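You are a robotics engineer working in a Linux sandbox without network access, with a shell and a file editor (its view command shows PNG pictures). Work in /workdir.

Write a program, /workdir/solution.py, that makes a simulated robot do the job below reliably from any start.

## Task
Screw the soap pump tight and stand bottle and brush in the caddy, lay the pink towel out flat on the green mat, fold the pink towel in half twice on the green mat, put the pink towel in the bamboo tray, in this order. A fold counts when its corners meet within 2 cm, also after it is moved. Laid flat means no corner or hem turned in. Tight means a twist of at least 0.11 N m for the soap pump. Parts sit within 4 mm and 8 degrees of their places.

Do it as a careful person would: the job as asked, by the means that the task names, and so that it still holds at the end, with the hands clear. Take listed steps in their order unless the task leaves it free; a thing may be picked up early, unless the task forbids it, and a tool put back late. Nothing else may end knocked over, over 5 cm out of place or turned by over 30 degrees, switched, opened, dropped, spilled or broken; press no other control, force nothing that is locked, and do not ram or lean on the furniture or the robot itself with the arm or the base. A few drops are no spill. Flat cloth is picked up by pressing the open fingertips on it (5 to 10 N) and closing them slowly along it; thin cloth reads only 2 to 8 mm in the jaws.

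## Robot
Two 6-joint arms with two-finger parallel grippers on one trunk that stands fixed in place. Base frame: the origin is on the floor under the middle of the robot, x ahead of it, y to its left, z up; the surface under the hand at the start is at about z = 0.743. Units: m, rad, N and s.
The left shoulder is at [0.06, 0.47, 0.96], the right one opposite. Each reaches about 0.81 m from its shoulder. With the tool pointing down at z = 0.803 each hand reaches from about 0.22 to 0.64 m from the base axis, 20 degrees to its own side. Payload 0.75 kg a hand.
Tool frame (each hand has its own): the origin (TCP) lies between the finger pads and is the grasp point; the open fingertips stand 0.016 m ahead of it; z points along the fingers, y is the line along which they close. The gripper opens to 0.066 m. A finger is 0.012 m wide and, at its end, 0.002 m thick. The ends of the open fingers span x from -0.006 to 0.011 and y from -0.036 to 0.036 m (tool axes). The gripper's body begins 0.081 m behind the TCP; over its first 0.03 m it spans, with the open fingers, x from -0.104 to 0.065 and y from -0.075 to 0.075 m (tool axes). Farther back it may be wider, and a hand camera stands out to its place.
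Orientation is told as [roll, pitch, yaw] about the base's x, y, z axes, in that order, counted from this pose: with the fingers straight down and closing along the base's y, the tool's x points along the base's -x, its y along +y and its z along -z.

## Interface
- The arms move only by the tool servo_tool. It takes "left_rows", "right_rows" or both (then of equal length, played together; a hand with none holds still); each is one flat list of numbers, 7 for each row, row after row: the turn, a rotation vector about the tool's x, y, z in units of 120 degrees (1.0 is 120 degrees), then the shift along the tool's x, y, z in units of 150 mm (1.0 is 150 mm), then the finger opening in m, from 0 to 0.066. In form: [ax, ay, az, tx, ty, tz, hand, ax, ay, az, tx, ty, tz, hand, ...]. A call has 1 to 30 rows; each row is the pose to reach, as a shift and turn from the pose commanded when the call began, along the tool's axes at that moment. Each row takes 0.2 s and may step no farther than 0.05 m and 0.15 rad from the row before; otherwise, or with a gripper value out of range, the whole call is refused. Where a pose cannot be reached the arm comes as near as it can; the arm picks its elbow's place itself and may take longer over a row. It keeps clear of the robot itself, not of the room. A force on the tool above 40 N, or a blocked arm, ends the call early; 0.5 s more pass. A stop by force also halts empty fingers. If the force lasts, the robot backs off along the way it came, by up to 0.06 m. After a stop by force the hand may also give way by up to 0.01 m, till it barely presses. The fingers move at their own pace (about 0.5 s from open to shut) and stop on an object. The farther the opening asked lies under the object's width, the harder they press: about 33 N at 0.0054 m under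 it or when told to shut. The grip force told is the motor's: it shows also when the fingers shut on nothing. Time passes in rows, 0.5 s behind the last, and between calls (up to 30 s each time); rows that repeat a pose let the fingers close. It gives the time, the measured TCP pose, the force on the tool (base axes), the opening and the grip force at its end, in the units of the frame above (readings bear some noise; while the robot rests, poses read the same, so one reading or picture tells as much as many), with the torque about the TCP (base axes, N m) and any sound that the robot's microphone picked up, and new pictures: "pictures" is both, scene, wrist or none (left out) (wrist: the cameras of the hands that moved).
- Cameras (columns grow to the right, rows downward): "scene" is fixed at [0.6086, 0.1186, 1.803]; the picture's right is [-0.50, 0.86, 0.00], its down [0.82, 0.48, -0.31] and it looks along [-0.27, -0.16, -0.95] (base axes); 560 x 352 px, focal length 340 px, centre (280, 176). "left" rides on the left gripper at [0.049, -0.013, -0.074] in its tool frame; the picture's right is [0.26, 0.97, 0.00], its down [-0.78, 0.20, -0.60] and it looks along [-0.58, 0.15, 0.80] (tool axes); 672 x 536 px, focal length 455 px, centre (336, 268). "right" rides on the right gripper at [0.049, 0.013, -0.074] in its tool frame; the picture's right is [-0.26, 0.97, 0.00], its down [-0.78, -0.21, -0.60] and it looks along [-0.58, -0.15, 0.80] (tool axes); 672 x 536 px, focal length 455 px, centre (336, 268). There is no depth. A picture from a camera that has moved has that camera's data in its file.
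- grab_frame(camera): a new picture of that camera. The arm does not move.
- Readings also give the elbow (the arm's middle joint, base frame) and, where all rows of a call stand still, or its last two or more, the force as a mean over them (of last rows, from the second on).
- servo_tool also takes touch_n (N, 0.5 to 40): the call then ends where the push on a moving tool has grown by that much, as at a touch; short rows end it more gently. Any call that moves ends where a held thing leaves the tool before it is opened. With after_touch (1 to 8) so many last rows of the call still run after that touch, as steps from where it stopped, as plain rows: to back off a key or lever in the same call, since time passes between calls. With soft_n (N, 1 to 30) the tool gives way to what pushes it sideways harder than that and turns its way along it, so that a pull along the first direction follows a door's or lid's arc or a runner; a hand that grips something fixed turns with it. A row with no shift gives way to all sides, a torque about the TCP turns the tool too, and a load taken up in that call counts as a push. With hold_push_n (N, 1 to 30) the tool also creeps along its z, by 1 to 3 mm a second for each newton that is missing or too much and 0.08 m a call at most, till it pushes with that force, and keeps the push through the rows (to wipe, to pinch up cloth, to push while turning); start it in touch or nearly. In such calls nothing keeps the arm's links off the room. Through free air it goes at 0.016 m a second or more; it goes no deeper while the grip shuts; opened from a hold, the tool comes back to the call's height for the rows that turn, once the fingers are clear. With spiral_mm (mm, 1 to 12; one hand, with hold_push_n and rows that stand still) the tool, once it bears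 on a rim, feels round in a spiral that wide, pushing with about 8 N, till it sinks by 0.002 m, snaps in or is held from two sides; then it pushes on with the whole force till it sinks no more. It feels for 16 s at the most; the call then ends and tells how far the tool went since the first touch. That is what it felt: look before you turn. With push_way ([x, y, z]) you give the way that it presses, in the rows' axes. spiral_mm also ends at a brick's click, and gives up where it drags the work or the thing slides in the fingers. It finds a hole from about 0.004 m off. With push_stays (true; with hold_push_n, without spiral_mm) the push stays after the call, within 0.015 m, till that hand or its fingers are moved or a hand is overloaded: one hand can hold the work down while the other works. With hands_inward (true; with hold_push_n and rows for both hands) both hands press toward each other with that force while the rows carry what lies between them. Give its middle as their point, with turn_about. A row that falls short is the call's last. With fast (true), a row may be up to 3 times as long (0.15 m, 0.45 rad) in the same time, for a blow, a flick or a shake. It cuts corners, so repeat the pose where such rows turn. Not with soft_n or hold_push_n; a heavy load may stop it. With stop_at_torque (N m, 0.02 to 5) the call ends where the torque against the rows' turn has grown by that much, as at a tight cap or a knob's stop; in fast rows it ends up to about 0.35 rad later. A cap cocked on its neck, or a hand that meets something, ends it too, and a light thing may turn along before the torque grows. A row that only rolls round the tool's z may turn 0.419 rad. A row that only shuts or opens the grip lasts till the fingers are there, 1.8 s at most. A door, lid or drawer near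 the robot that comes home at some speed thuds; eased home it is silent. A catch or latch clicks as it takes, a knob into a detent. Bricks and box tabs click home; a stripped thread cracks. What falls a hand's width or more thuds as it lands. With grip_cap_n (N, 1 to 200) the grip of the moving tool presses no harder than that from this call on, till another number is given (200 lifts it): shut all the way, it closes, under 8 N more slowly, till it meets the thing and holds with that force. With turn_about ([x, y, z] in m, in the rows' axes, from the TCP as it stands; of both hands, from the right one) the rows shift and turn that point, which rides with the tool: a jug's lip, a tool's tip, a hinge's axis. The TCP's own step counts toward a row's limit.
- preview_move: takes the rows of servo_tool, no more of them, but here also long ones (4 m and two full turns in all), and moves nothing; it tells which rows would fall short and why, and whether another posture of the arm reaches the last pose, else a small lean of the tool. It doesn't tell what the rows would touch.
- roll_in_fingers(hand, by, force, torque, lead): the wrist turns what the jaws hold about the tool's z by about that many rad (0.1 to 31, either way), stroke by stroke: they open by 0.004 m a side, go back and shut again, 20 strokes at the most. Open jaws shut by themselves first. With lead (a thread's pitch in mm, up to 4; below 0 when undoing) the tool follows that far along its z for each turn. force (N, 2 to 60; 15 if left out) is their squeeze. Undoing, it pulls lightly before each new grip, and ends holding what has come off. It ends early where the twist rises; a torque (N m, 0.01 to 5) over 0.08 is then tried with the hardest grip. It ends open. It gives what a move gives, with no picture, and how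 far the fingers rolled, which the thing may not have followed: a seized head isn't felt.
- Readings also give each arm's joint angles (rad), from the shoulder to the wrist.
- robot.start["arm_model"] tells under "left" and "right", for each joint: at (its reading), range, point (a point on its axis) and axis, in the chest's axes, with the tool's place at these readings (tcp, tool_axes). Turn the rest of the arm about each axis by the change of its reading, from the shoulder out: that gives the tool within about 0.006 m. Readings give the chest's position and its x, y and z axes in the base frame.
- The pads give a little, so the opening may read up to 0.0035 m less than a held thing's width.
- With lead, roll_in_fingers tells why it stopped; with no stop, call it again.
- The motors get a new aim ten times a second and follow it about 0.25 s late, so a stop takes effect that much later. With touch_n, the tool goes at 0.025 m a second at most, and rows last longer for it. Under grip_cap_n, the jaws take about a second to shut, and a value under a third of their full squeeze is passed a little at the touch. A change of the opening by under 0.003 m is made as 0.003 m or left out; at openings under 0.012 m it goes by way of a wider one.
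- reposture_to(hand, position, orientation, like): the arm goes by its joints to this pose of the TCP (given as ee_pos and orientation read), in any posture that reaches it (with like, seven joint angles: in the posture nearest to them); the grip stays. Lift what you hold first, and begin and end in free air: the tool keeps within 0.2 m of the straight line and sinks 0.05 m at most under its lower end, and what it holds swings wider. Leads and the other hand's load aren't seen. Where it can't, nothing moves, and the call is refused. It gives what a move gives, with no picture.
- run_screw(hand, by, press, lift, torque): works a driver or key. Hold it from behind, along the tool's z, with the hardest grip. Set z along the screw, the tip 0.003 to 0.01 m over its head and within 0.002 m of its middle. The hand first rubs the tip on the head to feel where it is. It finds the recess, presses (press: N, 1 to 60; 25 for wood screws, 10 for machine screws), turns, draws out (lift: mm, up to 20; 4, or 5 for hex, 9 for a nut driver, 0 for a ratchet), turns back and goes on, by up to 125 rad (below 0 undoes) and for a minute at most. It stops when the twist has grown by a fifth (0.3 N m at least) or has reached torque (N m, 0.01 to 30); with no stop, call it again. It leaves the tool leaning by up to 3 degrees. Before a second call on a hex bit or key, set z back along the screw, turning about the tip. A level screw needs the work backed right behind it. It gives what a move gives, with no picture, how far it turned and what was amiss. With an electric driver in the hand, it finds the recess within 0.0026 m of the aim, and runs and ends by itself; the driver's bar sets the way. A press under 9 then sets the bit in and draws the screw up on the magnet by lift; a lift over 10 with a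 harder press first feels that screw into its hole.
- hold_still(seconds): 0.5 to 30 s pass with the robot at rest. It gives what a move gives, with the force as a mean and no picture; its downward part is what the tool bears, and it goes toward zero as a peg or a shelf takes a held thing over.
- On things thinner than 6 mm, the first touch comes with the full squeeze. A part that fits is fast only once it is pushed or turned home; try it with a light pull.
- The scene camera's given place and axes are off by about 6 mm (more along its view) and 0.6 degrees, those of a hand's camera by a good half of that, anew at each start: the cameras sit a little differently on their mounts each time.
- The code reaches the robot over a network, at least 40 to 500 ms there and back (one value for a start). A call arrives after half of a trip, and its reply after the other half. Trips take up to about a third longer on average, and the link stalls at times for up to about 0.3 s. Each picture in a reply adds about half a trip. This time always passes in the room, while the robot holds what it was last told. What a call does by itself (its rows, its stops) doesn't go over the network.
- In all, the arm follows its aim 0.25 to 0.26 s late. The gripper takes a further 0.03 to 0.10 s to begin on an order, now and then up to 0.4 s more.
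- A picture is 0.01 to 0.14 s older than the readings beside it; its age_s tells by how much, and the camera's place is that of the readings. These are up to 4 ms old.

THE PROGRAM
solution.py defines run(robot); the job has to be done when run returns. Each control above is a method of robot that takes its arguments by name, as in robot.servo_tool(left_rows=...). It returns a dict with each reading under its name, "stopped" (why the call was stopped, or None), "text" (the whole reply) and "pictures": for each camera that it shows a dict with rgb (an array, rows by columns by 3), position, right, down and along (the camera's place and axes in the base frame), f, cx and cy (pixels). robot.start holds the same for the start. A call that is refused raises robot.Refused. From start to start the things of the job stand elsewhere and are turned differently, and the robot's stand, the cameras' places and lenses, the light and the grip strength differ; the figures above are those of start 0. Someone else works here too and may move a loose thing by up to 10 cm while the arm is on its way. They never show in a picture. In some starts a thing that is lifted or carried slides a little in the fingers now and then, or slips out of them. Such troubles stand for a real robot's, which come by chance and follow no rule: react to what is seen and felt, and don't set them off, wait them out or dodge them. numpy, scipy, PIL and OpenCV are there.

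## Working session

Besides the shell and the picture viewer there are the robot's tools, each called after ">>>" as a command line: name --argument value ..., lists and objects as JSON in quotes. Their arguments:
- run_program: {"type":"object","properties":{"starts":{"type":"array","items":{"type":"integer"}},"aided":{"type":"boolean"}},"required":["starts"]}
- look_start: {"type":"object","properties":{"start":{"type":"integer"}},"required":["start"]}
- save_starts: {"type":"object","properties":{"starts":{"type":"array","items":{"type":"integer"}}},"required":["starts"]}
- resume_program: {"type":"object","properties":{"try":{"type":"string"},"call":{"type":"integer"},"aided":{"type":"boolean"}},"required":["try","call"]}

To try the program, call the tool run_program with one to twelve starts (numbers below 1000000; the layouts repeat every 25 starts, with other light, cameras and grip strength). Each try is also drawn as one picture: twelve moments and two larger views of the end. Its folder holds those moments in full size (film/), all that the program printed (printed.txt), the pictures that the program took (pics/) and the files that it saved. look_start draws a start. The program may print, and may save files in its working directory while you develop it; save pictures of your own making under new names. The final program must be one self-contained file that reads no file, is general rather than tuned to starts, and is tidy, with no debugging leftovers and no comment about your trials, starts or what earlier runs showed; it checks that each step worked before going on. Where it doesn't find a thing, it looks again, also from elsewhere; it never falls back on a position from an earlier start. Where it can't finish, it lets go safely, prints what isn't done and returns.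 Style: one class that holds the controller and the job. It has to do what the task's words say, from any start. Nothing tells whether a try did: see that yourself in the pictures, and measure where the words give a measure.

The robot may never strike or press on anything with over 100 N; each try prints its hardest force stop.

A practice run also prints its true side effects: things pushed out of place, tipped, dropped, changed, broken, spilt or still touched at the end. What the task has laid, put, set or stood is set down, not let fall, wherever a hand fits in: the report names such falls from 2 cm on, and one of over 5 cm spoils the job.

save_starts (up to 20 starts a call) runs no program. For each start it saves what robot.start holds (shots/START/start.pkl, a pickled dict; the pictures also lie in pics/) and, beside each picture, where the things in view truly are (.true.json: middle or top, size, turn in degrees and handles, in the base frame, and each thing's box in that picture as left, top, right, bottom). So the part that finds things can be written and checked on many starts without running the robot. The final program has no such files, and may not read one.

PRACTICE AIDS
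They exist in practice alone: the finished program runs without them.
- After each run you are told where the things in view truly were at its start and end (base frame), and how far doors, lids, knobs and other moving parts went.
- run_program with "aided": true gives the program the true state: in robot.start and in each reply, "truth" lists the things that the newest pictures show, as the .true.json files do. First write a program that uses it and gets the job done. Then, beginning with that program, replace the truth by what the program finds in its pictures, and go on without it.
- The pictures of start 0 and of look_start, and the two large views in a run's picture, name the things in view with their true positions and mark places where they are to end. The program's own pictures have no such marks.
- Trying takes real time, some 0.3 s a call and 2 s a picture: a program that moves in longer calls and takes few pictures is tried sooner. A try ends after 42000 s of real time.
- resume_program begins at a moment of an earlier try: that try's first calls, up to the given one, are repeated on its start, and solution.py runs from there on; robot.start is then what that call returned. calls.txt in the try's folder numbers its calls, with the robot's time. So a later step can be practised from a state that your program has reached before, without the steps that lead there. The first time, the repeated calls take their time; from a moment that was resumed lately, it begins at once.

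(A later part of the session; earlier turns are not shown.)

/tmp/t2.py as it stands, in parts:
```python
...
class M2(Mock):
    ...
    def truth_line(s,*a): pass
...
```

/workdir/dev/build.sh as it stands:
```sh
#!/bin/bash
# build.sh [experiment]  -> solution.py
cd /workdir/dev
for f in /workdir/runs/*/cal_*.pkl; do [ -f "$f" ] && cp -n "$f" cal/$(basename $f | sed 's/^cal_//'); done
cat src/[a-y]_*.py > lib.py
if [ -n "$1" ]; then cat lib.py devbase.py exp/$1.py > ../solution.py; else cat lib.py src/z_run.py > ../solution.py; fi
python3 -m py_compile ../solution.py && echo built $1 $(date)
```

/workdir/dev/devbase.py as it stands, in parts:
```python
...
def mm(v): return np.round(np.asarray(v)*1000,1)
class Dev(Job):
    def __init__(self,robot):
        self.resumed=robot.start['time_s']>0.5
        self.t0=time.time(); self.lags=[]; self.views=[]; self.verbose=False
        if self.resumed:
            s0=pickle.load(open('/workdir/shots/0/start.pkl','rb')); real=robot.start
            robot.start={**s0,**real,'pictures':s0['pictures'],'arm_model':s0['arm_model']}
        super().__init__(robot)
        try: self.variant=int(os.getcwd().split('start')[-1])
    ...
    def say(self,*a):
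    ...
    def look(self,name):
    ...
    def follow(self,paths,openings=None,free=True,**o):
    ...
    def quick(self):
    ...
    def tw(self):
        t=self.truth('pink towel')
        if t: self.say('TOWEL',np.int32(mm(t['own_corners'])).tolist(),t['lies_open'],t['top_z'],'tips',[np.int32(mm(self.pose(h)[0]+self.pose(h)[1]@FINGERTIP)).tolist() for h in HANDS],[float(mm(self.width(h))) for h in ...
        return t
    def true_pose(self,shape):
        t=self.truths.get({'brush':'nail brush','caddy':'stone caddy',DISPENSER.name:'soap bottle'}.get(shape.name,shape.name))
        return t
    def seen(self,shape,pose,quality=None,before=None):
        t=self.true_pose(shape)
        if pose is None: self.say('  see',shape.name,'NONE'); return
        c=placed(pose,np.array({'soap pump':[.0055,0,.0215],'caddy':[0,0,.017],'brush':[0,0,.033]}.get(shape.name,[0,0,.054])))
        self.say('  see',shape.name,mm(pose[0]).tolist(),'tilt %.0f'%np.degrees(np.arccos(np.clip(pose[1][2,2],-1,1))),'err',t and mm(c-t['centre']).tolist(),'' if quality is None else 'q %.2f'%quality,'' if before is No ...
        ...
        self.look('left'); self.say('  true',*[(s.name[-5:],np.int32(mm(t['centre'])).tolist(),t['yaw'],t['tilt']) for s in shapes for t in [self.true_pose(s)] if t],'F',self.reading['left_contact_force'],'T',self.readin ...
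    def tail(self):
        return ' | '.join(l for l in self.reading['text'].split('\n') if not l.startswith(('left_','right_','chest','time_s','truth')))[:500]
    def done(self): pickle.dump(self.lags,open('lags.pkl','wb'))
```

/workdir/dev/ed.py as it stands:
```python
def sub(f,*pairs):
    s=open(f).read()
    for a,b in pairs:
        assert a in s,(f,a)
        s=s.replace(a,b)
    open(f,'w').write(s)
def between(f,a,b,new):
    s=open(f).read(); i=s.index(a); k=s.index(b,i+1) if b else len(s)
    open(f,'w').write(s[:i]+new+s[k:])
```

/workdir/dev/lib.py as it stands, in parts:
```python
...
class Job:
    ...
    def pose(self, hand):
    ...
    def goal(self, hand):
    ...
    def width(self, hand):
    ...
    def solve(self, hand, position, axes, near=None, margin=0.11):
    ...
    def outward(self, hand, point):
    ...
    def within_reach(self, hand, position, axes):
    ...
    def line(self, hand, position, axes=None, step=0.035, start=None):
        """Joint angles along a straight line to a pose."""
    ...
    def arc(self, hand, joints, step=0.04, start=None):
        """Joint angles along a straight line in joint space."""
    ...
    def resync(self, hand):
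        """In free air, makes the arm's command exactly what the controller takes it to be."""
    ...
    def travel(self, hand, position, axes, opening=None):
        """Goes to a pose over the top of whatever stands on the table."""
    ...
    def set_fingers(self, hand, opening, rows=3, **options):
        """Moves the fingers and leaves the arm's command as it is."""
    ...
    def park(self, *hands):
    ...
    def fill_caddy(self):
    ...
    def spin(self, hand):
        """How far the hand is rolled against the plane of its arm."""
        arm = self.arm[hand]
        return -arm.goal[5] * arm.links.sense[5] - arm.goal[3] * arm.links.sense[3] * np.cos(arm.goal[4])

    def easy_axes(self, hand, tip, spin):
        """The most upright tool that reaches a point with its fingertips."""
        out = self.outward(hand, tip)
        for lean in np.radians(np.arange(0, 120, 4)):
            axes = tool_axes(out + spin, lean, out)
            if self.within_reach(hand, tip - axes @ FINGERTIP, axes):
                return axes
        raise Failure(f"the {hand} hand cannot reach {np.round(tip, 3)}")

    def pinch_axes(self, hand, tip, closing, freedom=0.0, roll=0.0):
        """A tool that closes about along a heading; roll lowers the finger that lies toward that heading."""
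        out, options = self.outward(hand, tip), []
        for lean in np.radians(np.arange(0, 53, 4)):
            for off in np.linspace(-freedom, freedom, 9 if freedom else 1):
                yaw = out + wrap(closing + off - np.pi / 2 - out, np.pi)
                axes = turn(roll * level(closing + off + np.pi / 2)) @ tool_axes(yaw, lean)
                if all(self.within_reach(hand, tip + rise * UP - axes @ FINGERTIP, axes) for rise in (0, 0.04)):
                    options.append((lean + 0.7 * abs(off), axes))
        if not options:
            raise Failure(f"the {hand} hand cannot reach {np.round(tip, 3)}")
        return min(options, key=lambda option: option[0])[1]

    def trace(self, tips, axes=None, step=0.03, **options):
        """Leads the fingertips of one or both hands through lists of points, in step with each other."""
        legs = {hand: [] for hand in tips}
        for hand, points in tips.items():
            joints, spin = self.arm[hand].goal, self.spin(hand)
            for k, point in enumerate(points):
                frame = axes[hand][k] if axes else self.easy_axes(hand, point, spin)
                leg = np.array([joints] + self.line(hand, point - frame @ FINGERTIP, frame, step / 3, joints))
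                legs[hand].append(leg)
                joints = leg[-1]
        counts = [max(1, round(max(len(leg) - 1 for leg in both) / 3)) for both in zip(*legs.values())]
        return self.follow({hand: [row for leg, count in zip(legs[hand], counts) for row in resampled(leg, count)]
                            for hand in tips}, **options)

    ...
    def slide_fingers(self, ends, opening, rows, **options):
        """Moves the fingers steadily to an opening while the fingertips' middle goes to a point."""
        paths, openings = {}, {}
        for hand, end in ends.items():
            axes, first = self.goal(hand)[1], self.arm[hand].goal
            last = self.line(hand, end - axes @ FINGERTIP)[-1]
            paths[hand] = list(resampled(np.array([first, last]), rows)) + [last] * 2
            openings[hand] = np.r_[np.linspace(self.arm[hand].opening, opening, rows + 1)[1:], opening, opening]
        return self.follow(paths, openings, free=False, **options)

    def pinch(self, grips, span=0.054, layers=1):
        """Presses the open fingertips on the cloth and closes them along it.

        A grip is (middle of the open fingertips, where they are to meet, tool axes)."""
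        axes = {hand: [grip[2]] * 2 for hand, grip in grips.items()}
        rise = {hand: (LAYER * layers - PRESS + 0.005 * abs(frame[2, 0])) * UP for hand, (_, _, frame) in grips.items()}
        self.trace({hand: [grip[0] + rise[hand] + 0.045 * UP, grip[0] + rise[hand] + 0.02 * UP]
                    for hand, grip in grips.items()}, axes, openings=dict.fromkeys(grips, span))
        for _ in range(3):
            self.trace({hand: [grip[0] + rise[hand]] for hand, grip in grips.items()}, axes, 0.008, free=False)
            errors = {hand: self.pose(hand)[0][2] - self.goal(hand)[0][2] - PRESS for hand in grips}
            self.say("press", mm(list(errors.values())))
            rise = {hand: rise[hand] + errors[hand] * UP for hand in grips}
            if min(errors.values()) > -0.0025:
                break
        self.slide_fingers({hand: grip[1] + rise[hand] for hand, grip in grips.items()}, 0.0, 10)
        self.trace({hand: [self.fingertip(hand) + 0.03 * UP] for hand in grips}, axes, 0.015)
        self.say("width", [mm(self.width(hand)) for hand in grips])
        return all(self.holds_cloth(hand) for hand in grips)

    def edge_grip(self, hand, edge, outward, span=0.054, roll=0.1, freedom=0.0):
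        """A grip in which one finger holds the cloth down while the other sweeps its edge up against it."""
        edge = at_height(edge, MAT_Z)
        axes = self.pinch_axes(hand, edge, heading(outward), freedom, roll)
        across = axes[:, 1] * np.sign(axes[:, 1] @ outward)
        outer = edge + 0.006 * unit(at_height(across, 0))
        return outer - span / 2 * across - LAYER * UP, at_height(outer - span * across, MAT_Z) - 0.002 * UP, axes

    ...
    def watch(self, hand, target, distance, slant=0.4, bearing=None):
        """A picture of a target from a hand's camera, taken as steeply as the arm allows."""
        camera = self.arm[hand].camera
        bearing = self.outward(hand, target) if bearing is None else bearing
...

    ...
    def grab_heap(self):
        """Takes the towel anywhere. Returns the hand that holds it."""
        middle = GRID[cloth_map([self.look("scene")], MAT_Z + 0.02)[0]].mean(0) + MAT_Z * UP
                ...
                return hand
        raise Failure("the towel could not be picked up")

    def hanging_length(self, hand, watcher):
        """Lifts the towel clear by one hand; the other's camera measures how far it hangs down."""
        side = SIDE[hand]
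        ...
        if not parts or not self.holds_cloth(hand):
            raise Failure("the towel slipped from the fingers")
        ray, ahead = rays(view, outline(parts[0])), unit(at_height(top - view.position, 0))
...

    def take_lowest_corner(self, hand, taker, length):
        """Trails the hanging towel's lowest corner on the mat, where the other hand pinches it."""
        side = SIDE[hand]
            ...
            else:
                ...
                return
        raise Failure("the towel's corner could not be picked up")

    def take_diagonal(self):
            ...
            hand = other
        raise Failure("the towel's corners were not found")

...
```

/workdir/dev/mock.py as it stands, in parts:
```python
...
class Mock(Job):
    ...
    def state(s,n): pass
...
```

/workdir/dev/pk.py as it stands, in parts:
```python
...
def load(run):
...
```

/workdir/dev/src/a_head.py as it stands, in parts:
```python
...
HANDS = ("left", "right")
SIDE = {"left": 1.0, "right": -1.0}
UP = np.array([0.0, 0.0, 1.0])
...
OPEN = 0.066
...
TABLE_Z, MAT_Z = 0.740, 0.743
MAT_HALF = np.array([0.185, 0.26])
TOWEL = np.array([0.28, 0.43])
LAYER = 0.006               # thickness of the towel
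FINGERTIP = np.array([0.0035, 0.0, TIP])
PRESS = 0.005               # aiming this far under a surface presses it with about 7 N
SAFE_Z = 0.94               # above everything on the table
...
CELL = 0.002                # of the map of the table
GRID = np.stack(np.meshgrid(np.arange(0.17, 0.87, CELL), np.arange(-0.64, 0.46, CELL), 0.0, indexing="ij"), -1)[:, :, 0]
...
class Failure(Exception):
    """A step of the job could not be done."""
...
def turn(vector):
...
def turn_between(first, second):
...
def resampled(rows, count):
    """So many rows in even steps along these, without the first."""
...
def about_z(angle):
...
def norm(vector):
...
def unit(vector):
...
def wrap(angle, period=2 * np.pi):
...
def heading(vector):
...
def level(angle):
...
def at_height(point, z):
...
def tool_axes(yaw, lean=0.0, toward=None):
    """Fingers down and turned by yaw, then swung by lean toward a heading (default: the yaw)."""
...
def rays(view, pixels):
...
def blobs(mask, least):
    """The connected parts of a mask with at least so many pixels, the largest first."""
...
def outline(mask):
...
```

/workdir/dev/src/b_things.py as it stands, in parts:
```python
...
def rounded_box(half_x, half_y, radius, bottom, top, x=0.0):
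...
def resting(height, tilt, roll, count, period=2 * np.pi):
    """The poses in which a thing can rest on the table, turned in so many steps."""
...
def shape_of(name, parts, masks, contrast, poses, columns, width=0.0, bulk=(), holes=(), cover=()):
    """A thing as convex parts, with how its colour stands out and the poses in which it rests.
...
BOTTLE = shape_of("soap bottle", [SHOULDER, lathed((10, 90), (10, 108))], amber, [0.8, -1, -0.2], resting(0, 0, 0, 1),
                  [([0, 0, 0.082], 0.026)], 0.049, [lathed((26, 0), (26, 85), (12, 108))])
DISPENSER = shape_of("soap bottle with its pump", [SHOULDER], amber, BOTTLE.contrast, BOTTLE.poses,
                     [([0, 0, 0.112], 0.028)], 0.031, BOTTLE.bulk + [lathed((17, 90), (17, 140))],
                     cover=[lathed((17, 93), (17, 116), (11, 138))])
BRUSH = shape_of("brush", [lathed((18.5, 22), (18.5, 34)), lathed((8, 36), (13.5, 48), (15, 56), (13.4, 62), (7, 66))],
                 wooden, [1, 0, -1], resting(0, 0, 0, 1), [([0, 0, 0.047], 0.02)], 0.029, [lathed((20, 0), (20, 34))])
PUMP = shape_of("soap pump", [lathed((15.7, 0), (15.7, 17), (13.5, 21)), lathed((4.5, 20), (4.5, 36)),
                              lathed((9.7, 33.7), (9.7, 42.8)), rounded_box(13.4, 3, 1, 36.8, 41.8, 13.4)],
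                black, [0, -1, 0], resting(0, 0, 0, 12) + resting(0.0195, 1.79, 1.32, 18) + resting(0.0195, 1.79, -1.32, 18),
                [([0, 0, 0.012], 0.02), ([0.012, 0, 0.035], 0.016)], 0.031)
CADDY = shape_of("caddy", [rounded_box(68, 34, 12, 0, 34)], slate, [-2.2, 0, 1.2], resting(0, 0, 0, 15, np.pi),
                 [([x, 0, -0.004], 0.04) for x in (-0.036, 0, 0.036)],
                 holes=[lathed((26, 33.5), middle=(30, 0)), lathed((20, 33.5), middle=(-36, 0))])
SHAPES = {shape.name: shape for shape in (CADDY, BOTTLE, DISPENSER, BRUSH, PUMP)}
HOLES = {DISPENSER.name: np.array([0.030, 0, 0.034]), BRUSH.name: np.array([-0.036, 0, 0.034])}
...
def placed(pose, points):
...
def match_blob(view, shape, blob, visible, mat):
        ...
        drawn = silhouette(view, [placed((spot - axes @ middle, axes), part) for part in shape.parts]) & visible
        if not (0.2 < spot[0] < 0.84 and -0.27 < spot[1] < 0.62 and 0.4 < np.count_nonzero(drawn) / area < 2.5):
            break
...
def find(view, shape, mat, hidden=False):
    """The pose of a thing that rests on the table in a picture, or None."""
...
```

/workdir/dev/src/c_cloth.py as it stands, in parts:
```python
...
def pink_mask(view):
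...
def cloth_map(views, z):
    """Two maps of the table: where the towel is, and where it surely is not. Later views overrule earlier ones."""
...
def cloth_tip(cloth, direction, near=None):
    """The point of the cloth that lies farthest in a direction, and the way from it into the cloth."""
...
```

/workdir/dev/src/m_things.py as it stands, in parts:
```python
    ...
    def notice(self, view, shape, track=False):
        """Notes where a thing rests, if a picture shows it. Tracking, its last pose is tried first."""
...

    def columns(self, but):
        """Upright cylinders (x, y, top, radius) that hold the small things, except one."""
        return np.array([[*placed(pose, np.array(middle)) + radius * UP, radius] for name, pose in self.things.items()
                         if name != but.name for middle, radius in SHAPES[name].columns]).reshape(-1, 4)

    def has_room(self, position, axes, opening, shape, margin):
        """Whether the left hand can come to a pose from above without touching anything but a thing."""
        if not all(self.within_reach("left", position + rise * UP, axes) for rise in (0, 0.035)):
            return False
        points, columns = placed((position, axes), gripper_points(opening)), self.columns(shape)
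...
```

```bash
cd /workdir/dev; python3 - <<'E'
from ed import *
sub('src/a_head.py',("TOWEL = np.array([0.28, 0.43])","TOWEL = np.array([0.297, 0.435])"))
sub('src/m_things.py',
("""    def columns(self, but):
        \"\"\"Upright cylinders (x, y, top, radius) that hold the small things, except one.\"\"\"
        return np.array([[*placed(pose, np.array(middle)) + radius * UP, radius] for name, pose in self.things.items()
                         if name != but.name for middle, radius in SHAPES[name].columns]).reshape(-1, 4)

    def has_room(self, position, axes, opening, shape, margin):
        \"\"\"Whether the left hand can come to a pose from above without touching anything but a thing.\"\"\"
        if not all(self.within_reach("left", position + rise * UP, axes) for rise in (0, 0.035)):
""","""    def columns(self, but):
        \"\"\"Upright cylinders (x, y, top, radius) that hold the small things, except one.\"\"\"
        return np.array([[*placed(pose, np.array(middle)) + radius * UP, radius] for name, pose in self.things.items()
                         if SHAPES[name] is not but for middle, radius in SHAPES[name].columns]).reshape(-1, 4)

    def has_room(self, position, axes, opening, shape, margin, hand="left"):
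        \"\"\"Whether a hand can come to a pose from above without touching anything but a thing.\"\"\"
        if not all(self.within_reach(hand, position + rise * UP, axes) for rise in (0, 0.035)):
"""))
sub('src/b_things.py',
("SHAPES = {shape.name: shape for shape in (CADDY, BOTTLE, DISPENSER, BRUSH, PUMP)}",
"""TRAY = shape_of("tray", [rounded_box(145, 105, 4, 0, 22)], wooden, [1, 0, -1], resting(0, 0, 0, 18, np.pi), [])
SHAPES = {shape.name: shape for shape in (CADDY, BOTTLE, DISPENSER, BRUSH, PUMP, TRAY)}"""),
("-0.27 < spot[1] < 0.62","(-0.6 if shape is TRAY else -0.27) < spot[1] < 0.62"))
E
cat >> src/c_cloth.py <<'E'
def sheet_of(cloth):
    """The smallest rectangle round the cloth: its pose and size, and the cloth's own corners in it."""
    points = GRID[cloth] + MAT_Z * UP
    axes = about_z(wrap(np.radians(cv2.minAreaRect(np.float32(points[:, :2]))[2]), np.pi / 2))
    local = points @ axes
    low, high = np.percentile(local, [0.5, 99.5], axis=0)
    corners = {(i, k): points[np.argsort(local @ [i, k, 0])[-3:]].mean(0) for i in (-1, 1) for k in (-1, 1)}
    return SimpleNamespace(middle=axes @ (low + high) / 2, axes=axes, size=(high - low)[:2] / 0.99 + CELL,
                           corners=corners, points=points, area=len(points) * CELL ** 2)


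def corner_angle(sheet, corner):
    """The angle between the cloth's two edges at a corner."""
    distance = norm(sheet.points - sheet.corners[corner])
    return np.sum((distance > 0.04) & (distance < 0.08)) * CELL ** 2 / ((0.08 ** 2 - 0.04 ** 2) / 2)


def has_open_edge(sheet, side):
    """Whether a whole long edge with two free corners lies on the near (-1) or far (1) side."""
    length = norm(sheet.corners[side, 1] - sheet.corners[side, -1])
    return abs(length - TOWEL[1] + 0.015) < 0.035 and all(1.25 < corner_angle(sheet, (side, k)) < 2.0 for k in (-1, 1))


def lies_flat(sheet):
    """Whether the cloth shows the towel's full size, with four sharp corners."""
    gaps = [norm(corner - sheet.middle - sheet.axes @ [i * TOWEL[0] / 2, k * TOWEL[1] / 2, 0])
            for (i, k), corner in sheet.corners.items()]
    return sheet.area > 0.96 * TOWEL.prod() and max(gaps) < 0.016


def midline(view, sheet, axis, spot, z):
    """How far the line halfway between two opposite edges lies from a spot, as a hand's camera sees them."""
    cloth, bare = cloth_map([view], z)
    edge = (GRID[cloth & (cv2.dilate(bare.view(np.uint8), np.ones((3, 3), np.uint8)) > 0)] - spot) @ sheet.axes
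    centre, places = (sheet.middle - spot) @ sheet.axes, []
    for side in (-1, 1):
        near = edge[(np.abs(edge[:, axis] - centre[axis] - side * sheet.size[axis] / 2) < 0.015)
                    & (np.abs(edge[:, 1 - axis] - centre[1 - axis]) < sheet.size[1 - axis] / 2 - 0.02)]
        if len(near) < 10:
            return centre[axis]
        places.append(np.mean(near[np.argsort(np.abs(near[:, 1 - axis]))[:40], axis]))
    return np.mean(places)


E
cat > src/p_towel.py <<'E'

    # ------------------------------------------------------------ holding cloth

    def fingertip(self, hand):
        position, axes = self.goal(hand)
        return position + axes @ FINGERTIP

    def spin(self, hand):
        """How far the hand is rolled against the plane of its arm."""
        arm = self.arm[hand]
        return -arm.goal[5] * arm.links.sense[5] - arm.goal[3] * arm.links.sense[3] * np.cos(arm.goal[4])

    def unleaned(self, hand):
        """The tool's axes as they are turned now, but with the fingers straight down."""
        axes = self.goal(hand)[1]
        return turn(turn_between(axes[:, 2], -UP)) @ axes

    def reaching(self, hand, tip, axes):
        """These tool axes, swung outward just enough for the fingertips to reach a point."""
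        hinge = level(self.outward(hand, tip) - np.pi / 2)
        for lean in np.radians(np.arange(0, 120, 3)):
            leaned = turn(lean * hinge) @ axes
            if self.within_reach(hand, tip - leaned @ FINGERTIP, leaned):
                return leaned
        raise Failure(f"the {hand} hand cannot reach {np.round(tip, 3)}")

    def pinch_axes(self, hand, tip, closing, freedom=0.0, roll=0.0):
        """A tool that closes about along a heading; roll lowers the finger that lies toward that heading."""
        out = self.outward(hand, tip)
        options = sorted(((lean, off, flip) for lean in np.radians(np.arange(-20, 53, 4)) for flip in (0, np.pi)
                          for off in np.linspace(-freedom, freedom, 7 if freedom else 1)),
                         key=lambda option: abs(option[0]) + 0.7 * abs(option[1]) + 0.1 * option[2])
        for margin in (0.012, 0.0):
            for lean, off, flip in options:
                yaw = out + wrap(closing + off - np.pi / 2 - out, np.pi)
                axes = turn(roll * level(closing + off + np.pi / 2)) @ tool_axes(yaw + flip, lean, yaw)
                if abs(wrap(yaw + flip - out)) < 2.2 and all(
                        self.has_room(tip + 0.01 * UP + shift * axes[:, 1] - axes @ FINGERTIP, axes, 0.0, None, margin, hand)
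                        for shift in (-0.012, 0.012)):
                    return axes
        raise Failure(f"the {hand} hand cannot reach {np.round(tip, 3)}")

    def trace(self, tips, axes=None, step=0.03, **options):
        """Leads the fingertips of one or both hands through lists of points, in step with each other."""
        legs = {hand: [] for hand in tips}
        for hand, points in tips.items():
            joints = self.arm[hand].goal
            for point, frame in zip(points, axes[hand] if axes else [self.unleaned(hand)] * len(points)):
                frame = self.reaching(hand, point, frame)
                leg = np.array([joints] + self.line(hand, point - frame @ FINGERTIP, frame, step / 3, joints))
                legs[hand].append(leg)
                joints = leg[-1]
        counts = [max(1, round(max(len(leg) - 1 for leg in both) / 3)) for both in zip(*legs.values())]
        return self.follow({hand: [row for leg, count in zip(legs[hand], counts) for row in resampled(leg, count)]
                            for hand in tips}, **options)

    def carry_cloth(self, tips, axes=None, step=0.04):
        stopped = self.trace(tips, axes, step)
        if not all(self.holds_cloth(hand) for hand in tips):
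            raise Failure("the towel slipped from the fingers")
        if stopped:
            raise Failure("the towel could not be moved")

    def come_over(self, grips):
        """Brings open hands through free air to above their grips."""
        paths = {}
        for hand, (tip, _, axes) in grips.items():
            top = at_height(tip, SAFE_Z)
            frame = self.reaching(hand, top, axes)
            paths[hand] = self.arc(hand, self.solve(hand, top - frame @ FINGERTIP, frame))
        self.follow(paths, dict.fromkeys(grips, OPEN))
        for hand in grips:
            if not self.arm[hand].sure:
                self.resync(hand)

    def rise(self, *hands):
        self.trace({hand: [at_height(self.fingertip(hand), max(SAFE_Z, self.fingertip(hand)[2]))] for hand in hands}, step=0.045)

    def slide_fingers(self, ends, opening, rows, **options):
        """Moves the fingers steadily to an opening while the fingertips' middle goes to a point."""
        paths, openings = {}, {}
        for hand, end in ends.items():
            axes, first = self.goal(hand)[1], self.arm[hand].goal
            last = self.line(hand, end - axes @ FINGERTIP)[-1]
            paths[hand] = list(resampled(np.array([first, last]), rows)) + [last] * 2
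            openings[hand] = np.r_[np.linspace(self.arm[hand].opening, opening, rows + 1)[1:], opening, opening]
        return self.follow(paths, openings, free=False, **options)

    def press(self, tips, axes, opening):
        """Lowers the fingertips toward points until they press on something. Returns how much higher that was."""
        axes = {hand: [frame] * 2 for hand, frame in axes.items()}
        self.trace({hand: [tip + 0.04 * UP, tip + 0.015 * UP] for hand, tip in tips.items()}, axes,
                   openings=dict.fromkeys(tips, opening))
        rise = dict.fromkeys(tips, -PRESS)
        for _ in range(3):
            self.trace({hand: [tip + rise[hand] * UP] for hand, tip in tips.items()}, axes, 0.008, free=False)
            errors = {hand: self.pose(hand)[0][2] - self.goal(hand)[0][2] - PRESS for hand in tips}
            self.say("press", mm(list(errors.values())), [mm(self.pose(hand)[0] - self.goal(hand)[0]).tolist() for hand in tips])
            rise = {hand: rise[hand] + errors[hand] for hand in tips}
            if min(errors.values()) > -0.0025:
                break
        return rise

    def pinch(self, grips, span=0.054, layers=1):
        """Presses the open fingertips on the cloth and closes them along it.

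        A grip is (middle of the open fingertips, where they are to meet, tool axes)."""
        top = {hand: (LAYER * layers + 0.005 * abs(frame[2, 0])) * UP for hand, (_, _, frame) in grips.items()}
        rise = self.press({hand: grip[0] + top[hand] for hand, grip in grips.items()},
                          {hand: grip[2] for hand, grip in grips.items()}, span)
        self.slide_fingers({hand: grip[1] + top[hand] + rise[hand] * UP for hand, grip in grips.items()}, 0.0, 10, grip_cap_n=200)
        self.trace({hand: [self.fingertip(hand) + 0.03 * UP] for hand in grips},
                   {hand: [grip[2]] for hand, grip in grips.items()}, 0.015)
        self.say("width", [float(mm(self.width(hand))) for hand in grips])
        return all(self.holds_cloth(hand) for hand in grips)

    def top_grip(self, hand, point, closing, freedom=0.0):
        point = at_height(point, MAT_Z)
        return point, point, self.pinch_axes(hand, point, closing, freedom)

    def edge_grip(self, hand, edge, outward, span=0.054, roll=0.1, freedom=0.0):
        """A grip in which one finger holds the cloth down while the other sweeps its edge up against it."""
        edge = at_height(edge, MAT_Z)
        axes = self.pinch_axes(hand, edge - 0.035 * outward, heading(outward), freedom, roll)
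        across = axes[:, 1] * np.sign(axes[:, 1] @ outward)
        outer = edge + 0.006 * unit(at_height(across, 0))
        return outer - span / 2 * across - LAYER * UP, at_height(outer - span * across, MAT_Z) - 0.002 * UP, axes

    def holds_cloth(self, hand):
        return 0.001 < self.width(hand) < 0.03

    def lay_down(self, ends, way, drop, axes=None, lean=0.0):
        """Lifts the held cloth clear and lays it down, trailing behind the hands as they go one way to their ends."""
        axes = axes or {hand: self.unleaned(hand) for hand in ends}
        starts = {hand: at_height(end - (drop + 0.03) * way, MAT_Z + drop) for hand, end in ends.items()}
        self.carry_cloth({hand: [at_height(self.fingertip(hand), start[2] + 0.05), start + 0.06 * UP - 0.01 * way]
                          for hand, start in starts.items()}, {hand: [self.unleaned(hand), axes[hand]] for hand in ends})
        self.tw()
        leaned = {hand: turn(lean * np.cross(UP, way)) @ axes[hand] for hand in ends}
        self.carry_cloth({hand: [starts[hand] + 0.01 * UP + 0.01 * way, end - 0.03 * way + 0.02 * UP, end]
                          for hand, end in ends.items()}, {hand: [axes[hand], leaned[hand], leaned[hand]] for hand in ends}, 0.025)
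        self.tw()

    def release_cloth(self, ways, opening):
        """Opens the hands so that only the finger on one side moves, and lifts them."""
        across = {hand: self.goal(hand)[1][:, 1] for hand in ways}
        self.slide_fingers({hand: self.fingertip(hand) + opening / 2 * np.sign(across[hand] @ way) * at_height(across[hand], 0)
                            for hand, way in ways.items()}, opening, 5)
        self.rise(*ways)

    def watch(self, hand, target, distance, slant=0.4, bearing=None):
        """A picture of a target from a hand's camera, taken as steeply as the arm allows."""
        camera = self.arm[hand].camera
        bearing = self.outward(hand, target) if bearing is None else bearing
        for slant in np.arange(slant, 1.7, 0.05):
            ahead, axes = tool_axes(bearing, slant)[:, 2], tool_axes(bearing, slant - 0.62)
            axes = turn(turn_between(axes @ camera.axes[:, 2], ahead)) @ axes
            position = target - distance * ahead - axes @ camera.position
            if self.within_reach(hand, position, axes):
                break
        self.travel(hand, position, axes, OPEN)
        return self.look(hand)

    def on_mat(self, x, y, z=0.0):
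        return at_height(self.mat, MAT_Z) + about_z(self.mat[2]) @ [x, y, z]

    def survey(self, layers=1):
        """The towel as the scene camera shows it with the arms out of the way."""
        self.park(*HANDS)
        sheet = sheet_of(cloth_map([self.look("scene")], MAT_Z + LAYER * (layers + 1) / 4)[0])
        self.say("sheet", mm(sheet.middle), mm(sheet.size), "area %.3f" % (sheet.area / TOWEL.prod()), np.round([corner_angle(sheet, c) for c in sheet.corners], 2), [has_open_edge(sheet, s) for s in (-1, 1)], lies_flat(sheet)); self.tw()
        return sheet

    # ------------------------------------------------------------ spreading the towel

    def grab_heap(self, sheet):
        """Takes the towel anywhere. Returns the hand that holds it."""
        middle = sheet.points.mean(0)
        hand = "left" if middle[1] > 0.05 else "right"
        for attempt in range(3):
            cloth = cloth_map([self.watch(hand, middle, 0.42)], MAT_Z + 0.015)[0]
            depth = cv2.distanceTransform(cloth.astype(np.uint8), cv2.DIST_L2, 5) * CELL
            points = GRID[depth > min(0.025 + 0.015 * attempt, 0.8 * depth.max())]
            point = points[np.argmin(norm(points - [0.4, 0.2 * SIDE[hand], 0]))]
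            if self.pinch({hand: self.top_grip(hand, point, self.outward(hand, point) + np.pi / 2, 0.4)}, layers=2):
                return hand
        raise Failure("the towel could not be picked up")

    def hanging_length(self, hand, watcher):
        """Lifts the towel clear by one hand; the other's camera measures how far it hangs down."""
        side = SIDE[hand]
        top = np.array([0.35, 0.06 * side, 1.37])
        self.carry_cloth({hand: [(self.fingertip(hand) + top) / 2, top]}, step=0.045)
        view = self.watch(watcher, top - 0.4 * UP, 0.42, 1.42, 1.3 * side)
        parts = blobs(pink_mask(view), 500)
        if not parts:
            raise Failure("the towel slipped from the fingers")
        ray, ahead = rays(view, outline(parts[0])), unit(at_height(top - view.position, 0))
        points = view.position + ray * ((top - view.position) @ ahead / (ray @ ahead))[:, None]
        return top[2] - points[:, 2].min()

    def take_lowest_corner(self, hand, taker, length, inset):
        """Trails the hanging towel's lowest corner on the mat, where the other hand pinches it."""
        side = SIDE[hand]
        first = np.array([0.35, -0.06 * side, MAT_Z + length + 0.015])
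        self.carry_cloth({hand: [first, first + [0, 0.26 * side, -0.19]]}, step=0.035)
        spot = at_height(first + [0, 0.04 * side, 0], MAT_Z)
        for attempt in range(3):
            view = self.watch(taker, spot, 0.33, 0.6, 1.3 * side)
            tip, inward = cloth_tip(cloth_map([view], MAT_Z + 0.005)[0], -side * level(np.pi / 2))
            self.say("corner", taker, mm(tip), inward)
            if self.pinch({taker: self.top_grip(taker, tip + (inset + 0.005 * attempt) * inward, heading(inward) + np.pi / 2, 0.6)}):
                return
        raise Failure("the towel's corner could not be picked up")

    def take_diagonal(self, sheet):
        """Passes the towel from hand to hand until they hold opposite corners. Returns the length between them."""
        hand = self.grab_heap(sheet)
        for count in range(7):
            other = HANDS[hand == "left"]
            length = self.hanging_length(hand, other)
            self.say("length", length); self.tw()
            found = length > (0.48 if count else 0.5)
            self.take_lowest_corner(hand, other, length, 0.09 if count == 3 and not found else 0.025)
            if found:
                return length - 0.025
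            self.carry_cloth({other: [np.array([0.35, 0.06 * SIDE[other], 1.05])]}, step=0.045)
            self.set_fingers(hand, OPEN)
            hand = other
        raise Failure("the towel's corners were not found")

    def lay_out(self, side, height, axes=None):
        """Lays the towel on the mat by the corners of a long edge, which ends on the near (-1) or far (1) side."""
        ahead = np.clip(0.385 - self.mat[0], -0.022, 0.022) + side * (TOWEL[0] / 2 - 0.035)
        self.lay_down({hand: self.on_mat(ahead, SIDE[hand] * (TOWEL[1] / 2 - 0.035) - 0.02, height) for hand in HANDS},
                      side * level(self.mat[2]), TOWEL[0] - 0.03, axes)
        self.release_cloth({hand: np.array([side, SIDE[hand], 0]) for hand in HANDS}, 0.05)

    def shake_out(self, sheet):
        """Finds opposite corners, lays the towel down by them, and changes one for a corner of a long edge."""
        span = min(self.take_diagonal(sheet) - 0.01, 0.465)
        self.lay_down({hand: np.array([0.51, self.mat[1] - 0.04 + SIDE[hand] * span / 2, MAT_Z + 0.02]) for hand in HANDS},
                      level(0), 0.235)
        self.release_cloth({"left": level(np.pi / 2)}, 0.05)
        for _ in range(3):
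            view = self.watch("left", np.array([0.3, self.mat[1] + 0.03, MAT_Z]), 0.33)
            tip, inward = cloth_tip(cloth_map([view], MAT_Z + 0.005)[0], level(np.radians(160)))
            self.say("flap", mm(tip), inward)
            if self.pinch({"left": self.edge_grip("left", tip + 0.003 * inward, -inward, freedom=0.6)}):
                return self.lay_out(-1, 0.016)
        raise Failure("the towel's corner could not be picked up")

    def lay_again(self, sheet, side):
        """Lifts the towel by the two free corners of a long edge, so that whatever is turned in falls open."""
        along = unit(sheet.corners[side, 1] - sheet.corners[side, -1])
        grips = {hand: self.edge_grip(hand, sheet.corners[side, SIDE[hand]],
                                      unit(SIDE[hand] * along + side * np.cross(along, UP)), freedom=0.3) for hand in HANDS}
        self.come_over(grips)
        if not self.pinch(grips):
            raise Failure("the towel's corners could not be picked up")
        swing = about_z(self.mat[2] + np.pi / 2 - heading(along))
        self.lay_out(side, self.option("pin", 0.004, 0.012), {hand: swing @ self.unleaned(hand) for hand in HANDS})

    def spread_towel(self):
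        """Returns the towel once it lies flat on the mat."""
        side = 1
        for _ in range(6):
            sheet = self.survey()
            if lies_flat(sheet) and np.all(np.abs(sheet.points - self.on_mat(0, 0))[:, :2] < MAT_HALF + 0.004):
                return sheet
            sides = [one for one in (side, -side) if has_open_edge(sheet, one)]
            if sides:
                self.lay_again(sheet, sides[0])
            else:
                self.shake_out(sheet)
            side = -sides[0] if sides else 1
        raise Failure("the towel does not come to lie flat")

    def drop_towel(self):
        """After a step has failed: lowers what the hands still hold onto the mat, and lets go."""
        holding = [hand for hand in HANDS if self.holds_cloth(hand)]
        for hand in HANDS:
            if hand not in holding:
                self.set_fingers(hand, OPEN)
                self.rise(hand)
                self.park(hand)
        if holding:
            self.rise(*holding)
            apart = (len(holding) - 1) * 0.13
            self.trace({hand: [self.on_mat(0, SIDE[hand] * (apart or 0.08), height) for height in (0.3, 0.05)] for hand in holding})
            self.release_cloth({hand: SIDE[hand] * level(np.pi / 2) for hand in holding}, OPEN)

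    # ------------------------------------------------------------ folding the towel

    def fold_long(self, sheet):
        """Lifts the towel by its long middle line, so that the halves hang together, and lays it down doubled."""
        across, along = sheet.axes[:, 0], sheet.axes[:, 1]
        half = TOWEL[1] / 2 - self.option("inset", 0.02, 0.05)
        grips = {hand: self.top_grip(hand, sheet.middle + SIDE[hand] * half * along, heading(across)) for hand in HANDS}
        self.come_over(grips)
        for hand, (spot, _, axes) in grips.items():
            shift = midline(self.look(hand), sheet, 0, spot, MAT_Z + LAYER / 2)
            self.say("midline", hand, mm(shift), "spot", mm(spot))
            grips[hand] = spot + shift * across, spot + shift * across, axes
        if not self.pinch(grips):
            raise Failure("the towel could not be picked up")
        self.tw()
        swing = about_z(self.mat[2]) @ sheet.axes.T
        self.lay_down({hand: self.on_mat(0.345 - self.mat[0], SIDE[hand] * half - 0.02, 0.02) for hand in HANDS},
                      -level(self.mat[2]), TOWEL[0] / 2 - 0.025, {hand: swing @ self.unleaned(hand) for hand in HANDS},
                      self.option("lean", 0.0, 0.5))
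        self.release_cloth(dict.fromkeys(HANDS, -level(0)), 0.03)

    def fold_across(self, sheet):
        """Lifts the doubled towel by its middle and lays it down fourfold."""
        along = sheet.axes[:, 1]
        shift = midline(self.watch("right", sheet.middle, 0.42, 0.2, 0.0), sheet, 1, sheet.middle, MAT_Z + LAYER)
        self.say("midline", mm(shift), "spot", mm(sheet.middle))
        grips = {"right": self.top_grip("right", sheet.middle + shift * along, heading(along))}
        self.come_over(grips)
        if not self.pinch(grips, OPEN, 2):
            raise Failure("the towel could not be picked up")
        self.tw()
        self.lay_down({"right": at_height(self.on_mat(0.39 - self.mat[0], -0.11), MAT_Z + 0.032)}, -level(self.mat[2] + np.pi / 2),
                      TOWEL[1] / 2 - 0.03, {"right": about_z(self.mat[2]) @ sheet.axes.T @ self.unleaned("right")},
                      self.option("lean", 0.0, 0.5))
        self.release_cloth({"right": -level(np.pi / 2)}, 0.04)

    def stow(self, sheet):
        """Takes the folded towel by its last fold and lays it in the tray."""
        if not self.notice(self.look("scene"), TRAY):
            raise Failure("the tray was not found")
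        along, (floor, frame) = sheet.axes[:, 1], self.things[TRAY.name]
        roll = self.option("roll", 0.75, 0.3)
        grips = {"right": self.edge_grip("right", sheet.middle - sheet.size[1] / 2 * along, -along, OPEN, roll)}
        self.come_over(grips)
        if not self.pinch(grips, OPEN):
            raise Failure("the towel could not be picked up")
        self.tw()
        way = frame[:, 0] * np.sign(frame[0, 0])
        self.lay_down({"right": at_height(floor + (TOWEL[1] / 4 - 0.03) * way, MAT_Z + 0.035)}, way, TOWEL[1] / 2 - 0.03,
                      {"right": about_z(heading(way) - heading(-along)) @ self.unleaned("right")}, 0.3)
        self.release_cloth({"right": way}, 0.04)
E
python3 - <<'E'
from ed import *
sub('/workdir/dev/devbase.py',("    def tail(self):","""    def option(self,name,*values):
        v=values[OPTIONS.get(name,lambda n:0)(self.variant)%len(values)]; self.say('option',name,v); return v
    def tail(self):"""),
("class Dev(Job):","OPTIONS={}\nclass Dev(Job):"),
("""        if t: self.say('TOWEL',""","""        if t: self.say('TOWEL',"""),
("'caddy':'stone caddy',","'caddy':'stone caddy','tray':'bamboo tray',"),
("'brush':[0,0,.033]}","'brush':[0,0,.033],'tray':[0,0,.011]}"))
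E
./build.sh pm3; cat > /tmp/a.py <<'E'
import sys; sys.path.insert(0,"/workdir/dev")
from pk import *
np.set_printoptions(precision=3,suppress=True,linewidth=170)
for s,t in ((3,99.2),(4,96.7),(5,103.8),(7,171),(8,128),(9,146.8)):
    vs=load('013_start%d'%s)
    v=[v for v in vs if v.name=='scene' and v.t<=t+.01][-1]
    sh=sheet_of(cloth_map([v],.746)[0]); T={t['name']:t for t in v.truth}
    print(s,sh.middle,sh.size,sh.area/TOWEL.prod(),np.array([corner_angle(sh,c) for c in sh.corners]),[has_open_edge(sh,k) for k in(-1,1)],np.array([sh.corners[-1,k][:2] for k in (-1,1)]).ravel(),T['pink towel']['own_corners'])
for r in ['013_start%d'%k for k in range(12)]+['016_start36']:
    v=[v for v in load(r) if v.name=='scene'][0]
    if v.white is None: v=[v for v in load(r) if v.name=='scene'][1]
    p=find(v,TRAY,v.mat); print(r,p and (p[0]-[v.mat[0],v.mat[1],0],heading(p[1][:,0])))
E
python3 /tmp/a.py
```

```text
built pm3 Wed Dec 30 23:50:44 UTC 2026
3 [ 0.438 -0.024  0.743] [0.3   0.433] 0.9227911296876813 [1.728 1.668 1.923 0.612] [True, False] [ 0.326 -0.252  0.276  0.18 ] [[0.278, 0.179, 0.746], [0.571, 0.176, 0.761], [0.604, -0.231, 0.746], [0.328, -0.253, 0.752]]
4 [ 0.418 -0.011  0.743] [0.261 0.405] 0.43614690971012804 [1.135 1.157 0.927 1.457] [np.False_, False] [ 0.506 -0.21   0.29   0.197] [[0.287, 0.203, 0.752], [0.539, 0.171, 0.776], [0.534, -0.225, 0.746], [0.389, 0.003, 0.764]]
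5 [ 0.387 -0.021  0.743] [0.296 0.44 ] 0.9284260226788962 [1.768 1.697 2.243 2.372] [True, False] [ 0.271 -0.247  0.231  0.189] [[0.235, 0.188, 0.746], [0.517, 0.151, 0.753], [0.567, -0.229, 0.746], [0.273, -0.247, 0.747]]
7 [0.369 0.01  0.743] [0.242 0.43 ] 0.7219474437865242 [1.732 1.712 1.682 1.822] [True, np.False_] [ 0.291 -0.211  0.242  0.218] [[0.244, 0.218, 0.746], [0.455, 0.195, 0.752], [0.489, -0.191, 0.761], [0.296, -0.211, 0.746]]
8 [0.349 0.088 0.743] [0.2   0.223] 0.26440651728008047 [2.065 1.94  2.347 1.885] [np.False_, np.False_] [0.248 0.035 0.374 0.208] [[0.541, 0.142, 0.747], [0.369, 0.108, 0.746], [0.4, 0.047, 0.759], [0.517, 0.192, 0.761]]
9 [ 0.388 -0.009  0.743] [0.302 0.437] 0.8182979217461975 [1.805 1.742 1.622 2.038] [True, np.False_] [ 0.277 -0.231  0.23   0.198] [[0.23, 0.198, 0.746], [0.527, 0.193, 0.751], [0.568, -0.211, 0.747], [0.276, -0.232, 0.749]]
013_start0 (array([-0.006, -0.39 ,  0.74 ]), np.float64(3.106212867834517))
013_start1 (array([-0.008, -0.391,  0.74 ]), np.float64(3.100331293877089))
013_start2 (array([-0.007, -0.392,  0.74 ]), np.float64(-0.0005761577896742549))
013_start3 (array([-0.007, -0.388,  0.74 ]), np.float64(-0.016063095391141608))
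013_start4 (array([-0.01 , -0.389,  0.74 ]), np.float64(-0.0008177886039108745))
013_start5 (array([-0.009, -0.389,  0.74 ]), np.float64(0.0019109866805267204))
013_start6 (array([-0.011, -0.385,  0.74 ]), np.float64(-0.010348839822629874))
013_start7 (array([-0.01 , -0.389,  0.74 ]), np.float64(3.111818483611057))
013_start8 (array([-0.005, -0.392,  0.74 ]), np.float64(0.021558317121133392))
013_start9 (array([-0.01 , -0.391,  0.74 ]), np.float64(-0.011546847454069151))
013_start10 (array([-0.006, -0.394,  0.74 ]), np.float64(0.009865799166050248))
013_start11 (array([-0.007, -0.394,  0.74 ]), np.float64(0.0001754741224922848))
016_start36 (array([-0.006, -0.386,  0.74 ]), np.float64(0.0007580572589602696))
```

```bash
cd /workdir/dev; cat > exp/tw4.py <<'E'
OPTIONS.update(pin=lambda v:v%2,inset=lambda v:v//2%2,lean=lambda v:v//4%2,roll=lambda v:(v+v//2)%2)
def closeups(j,sheet,where):
    for h,y in where: j.watch(h,sheet.middle+sheet.axes@[0,y,0],.3,.2,0.); 
def drag(j,sheet):
    tips={h:sheet.middle+sheet.axes@[sheet.size[0]/2-.035,SIDE[h]*.18,2*LAYER+.003] for h in HANDS}
    g={h:j.top_grip(h,tips[h],np.pi/2,.5) for h in HANDS}; j.come_over(g); A={h:g[h][2] for h in HANDS}
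    r=j.press(tips,A,.012); j.tw()
    for d in (-.015,.015):
        j.trace({h:[j.fingertip(h)+[d,0,0]] for h in HANDS},{h:[A[h]] for h in HANDS},.005,free=False); j.say('drag',d); j.tw()
    j.rise(*HANDS)
def towel(j):
    global lies_flat
    real=lies_flat
    lies_flat=lambda s: real(s) or (j.reading['time_s']>230 and s.area>.92*TOWEL.prod())
    scene=j.look('scene')
    for s in (BOTTLE,BRUSH,CADDY): j.notice(scene,s)
    for attempt in range(3):
        try:
            sheet=j.spread_towel(); j.state('flat'); j.say('FLAT',j.truths['pink towel']['lies_open'])
            j.fold_long(sheet); sheet=j.survey(2); j.say('FOLD',np.int32(mm(j.truths['pink towel']['own_corners'])).tolist()); j.state('fold1')
            closeups(j,sheet,[('left',.17),('right',-.17)])
            if j.variant%4==3: drag(j,sheet); sheet=j.survey(2)
            j.park('left'); j.fold_across(sheet); sheet=j.survey(4); j.say('FOLD',np.int32(mm(j.truths['pink towel']['own_corners'])).tolist()); j.state('fold2')
            j.watch('left',sheet.middle+[0,.08,0],.28,.7,-1.5); j.park('left'); closeups(j,sheet,[('right',0)]); j.park('right')
            j.stow(sheet); j.survey(4); j.say('TRAY',np.int32(mm(j.truths['pink towel']['own_corners'])).tolist())
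            j.watch('right',j.things['tray'][0],.35,.2,0.)
            return
        except Failure as e:
            j.say('RETRY',e); j.tw()
            if j.reading['time_s']>200: return
            j.drop_towel()
def run(robot):
    j=Dev(robot); j.quick()
    try:
        if j.variant>=100: towel(j)
        else:
            j.fill_caddy(); j.truth_line(BOTTLE,BRUSH,CADDY)
            j.travel('left',j.goal('left')[0]+.1*UP,j.goal('left')[1]); j.park('left')
    except Failure as e: j.say('FAIL',e)
    j.done()
E
./build.sh tw4; cat > /tmp/t.py <<'E'
import sys; sys.path.insert(0,'/workdir/dev')
from mock import *
OPTIONS={}
Mock.option=lambda s,n,*v:v[OPTIONS.get(n,lambda k:0)(s.variant)%len(v)]
Mock.resync=lambda s,h:None
exec(open('/workdir/dev/exp/tw4.py').read())
def sheet(j,x,y,sx,sy,yaw=0):
    L=(GRID-[x,y,0])@about_z(yaw); return sheet_of((abs(L[...,0])<sx/2)&(abs(L[...,1])<sy/2))
for k,mat in enumerate([(.38,-.005,0),(.43,.045,0),(.43,-.005,0),(.38,.045,0)]*2):
    j=Mock(mat); j.loud=k==int(sys.argv[1]); j.variant=100+k+k//4
    j.things={DISPENSER.name:(j.on_mat(-.06,.315,0.005),np.eye(3))}
    heap=norm(GRID[...,:2]-[.68,-.23])<.08
    lib.cloth_map=lambda v,z:(heap,~heap); lib.midline=lambda *a:0.
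    j.hanging_length=lambda h,o:(j.carry_cloth({h:[(j.fingertip(h)+[.35,.06*SIDE[h],1.37])/2,np.array([.35,.06*SIDE[h],1.37])]}),j.watch(o,np.array([.35,.06*SIDE[h],.97]),.42,1.42,1.3*SIDE[h]),next(L))[2]
    L=iter([.36,.5] if k%2 else [.4,.4,.5])
    lib.cloth_tip=lambda c,d,n=None:(np.array([.35,.05*d[1],0]),-d) if abs(d[1])>.9 else (np.array([.29,mat[1]+.03,0]),level(-.2))
    j.notice=lambda *a:True; j.things['tray']=(j.on_mat(-.01,-.39),np.eye(3))
    xc=mat[0]+np.clip(.385-mat[0],-.022,.022); yc=mat[1]-.02
    try:
        j.shake_out(sheet_of(heap)); j.park(*HANDS); j.say('--- again')
        j.lay_again(sheet(j,xc,yc,.297,.435,.1),1); j.park(*HANDS); j.say('--- again')
        j.lay_again(sheet(j,xc,yc,.297,.435,-.1),-1); j.park(*HANDS); j.say('--- fold')
        j.fold_long(sheet(j,xc,yc,.297,.435,.03)); j.park(*HANDS); j.say('--- fold2')
        s=sheet(j,.39,yc,.15,.435); closeups(j,s,[('left',.17),('right',-.17)]); drag(j,s); j.park(*HANDS)
        j.fold_across(s); j.park(*HANDS); j.say('--- stow')
        s=sheet(j,.39,mat[1]-.03,.15,.22); j.watch('left',s.middle+[0,.08,0],.28,.7,-1.5); j.park('left'); closeups(j,s,[('right',0)]); j.park('right')
        j.stow(s); j.park(*HANDS); j.watch('right',j.things['tray'][0],.35,.2,0.); j.drop_towel()
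        print(k,j.t)
    except Failure as e:
        import traceback; print(k,e,[f.name for f in traceback.extract_tb(e.__traceback__)])
E
python3 /tmp/t.py 99
```

```text
built tw4 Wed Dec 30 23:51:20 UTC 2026
0 the right hand cannot reach [ 0.39  -0.111  0.743] ['<module>', 'stow', 'edge_grip', 'pinch_axes']
1 287.40000000000003
2 306.3999999999999
3 the right hand cannot reach [ 0.39  -0.061  0.743] ['<module>', 'stow', 'edge_grip', 'pinch_axes']
4 305.79999999999984
5 287.80000000000007
6 the right hand cannot reach [ 0.39  -0.111  0.743] ['<module>', 'stow', 'edge_grip', 'pinch_axes']
7 the right hand cannot reach [ 0.39  -0.061  0.743] ['<module>', 'stow', 'edge_grip', 'pinch_axes']/workdir/dev/mock.py:25: RuntimeWarning: invalid value encountered in arccos
  P,R=s.goal(h); s.say(h,len(p)-1,'tip',mm(P+R@FINGERTIP),'lean %.0f'%np.degrees(np.arccos(-R[2,2])),'q',p[-1],'maxstep %.2f'%np.abs(np.diff(p,axis=0)).max())
```

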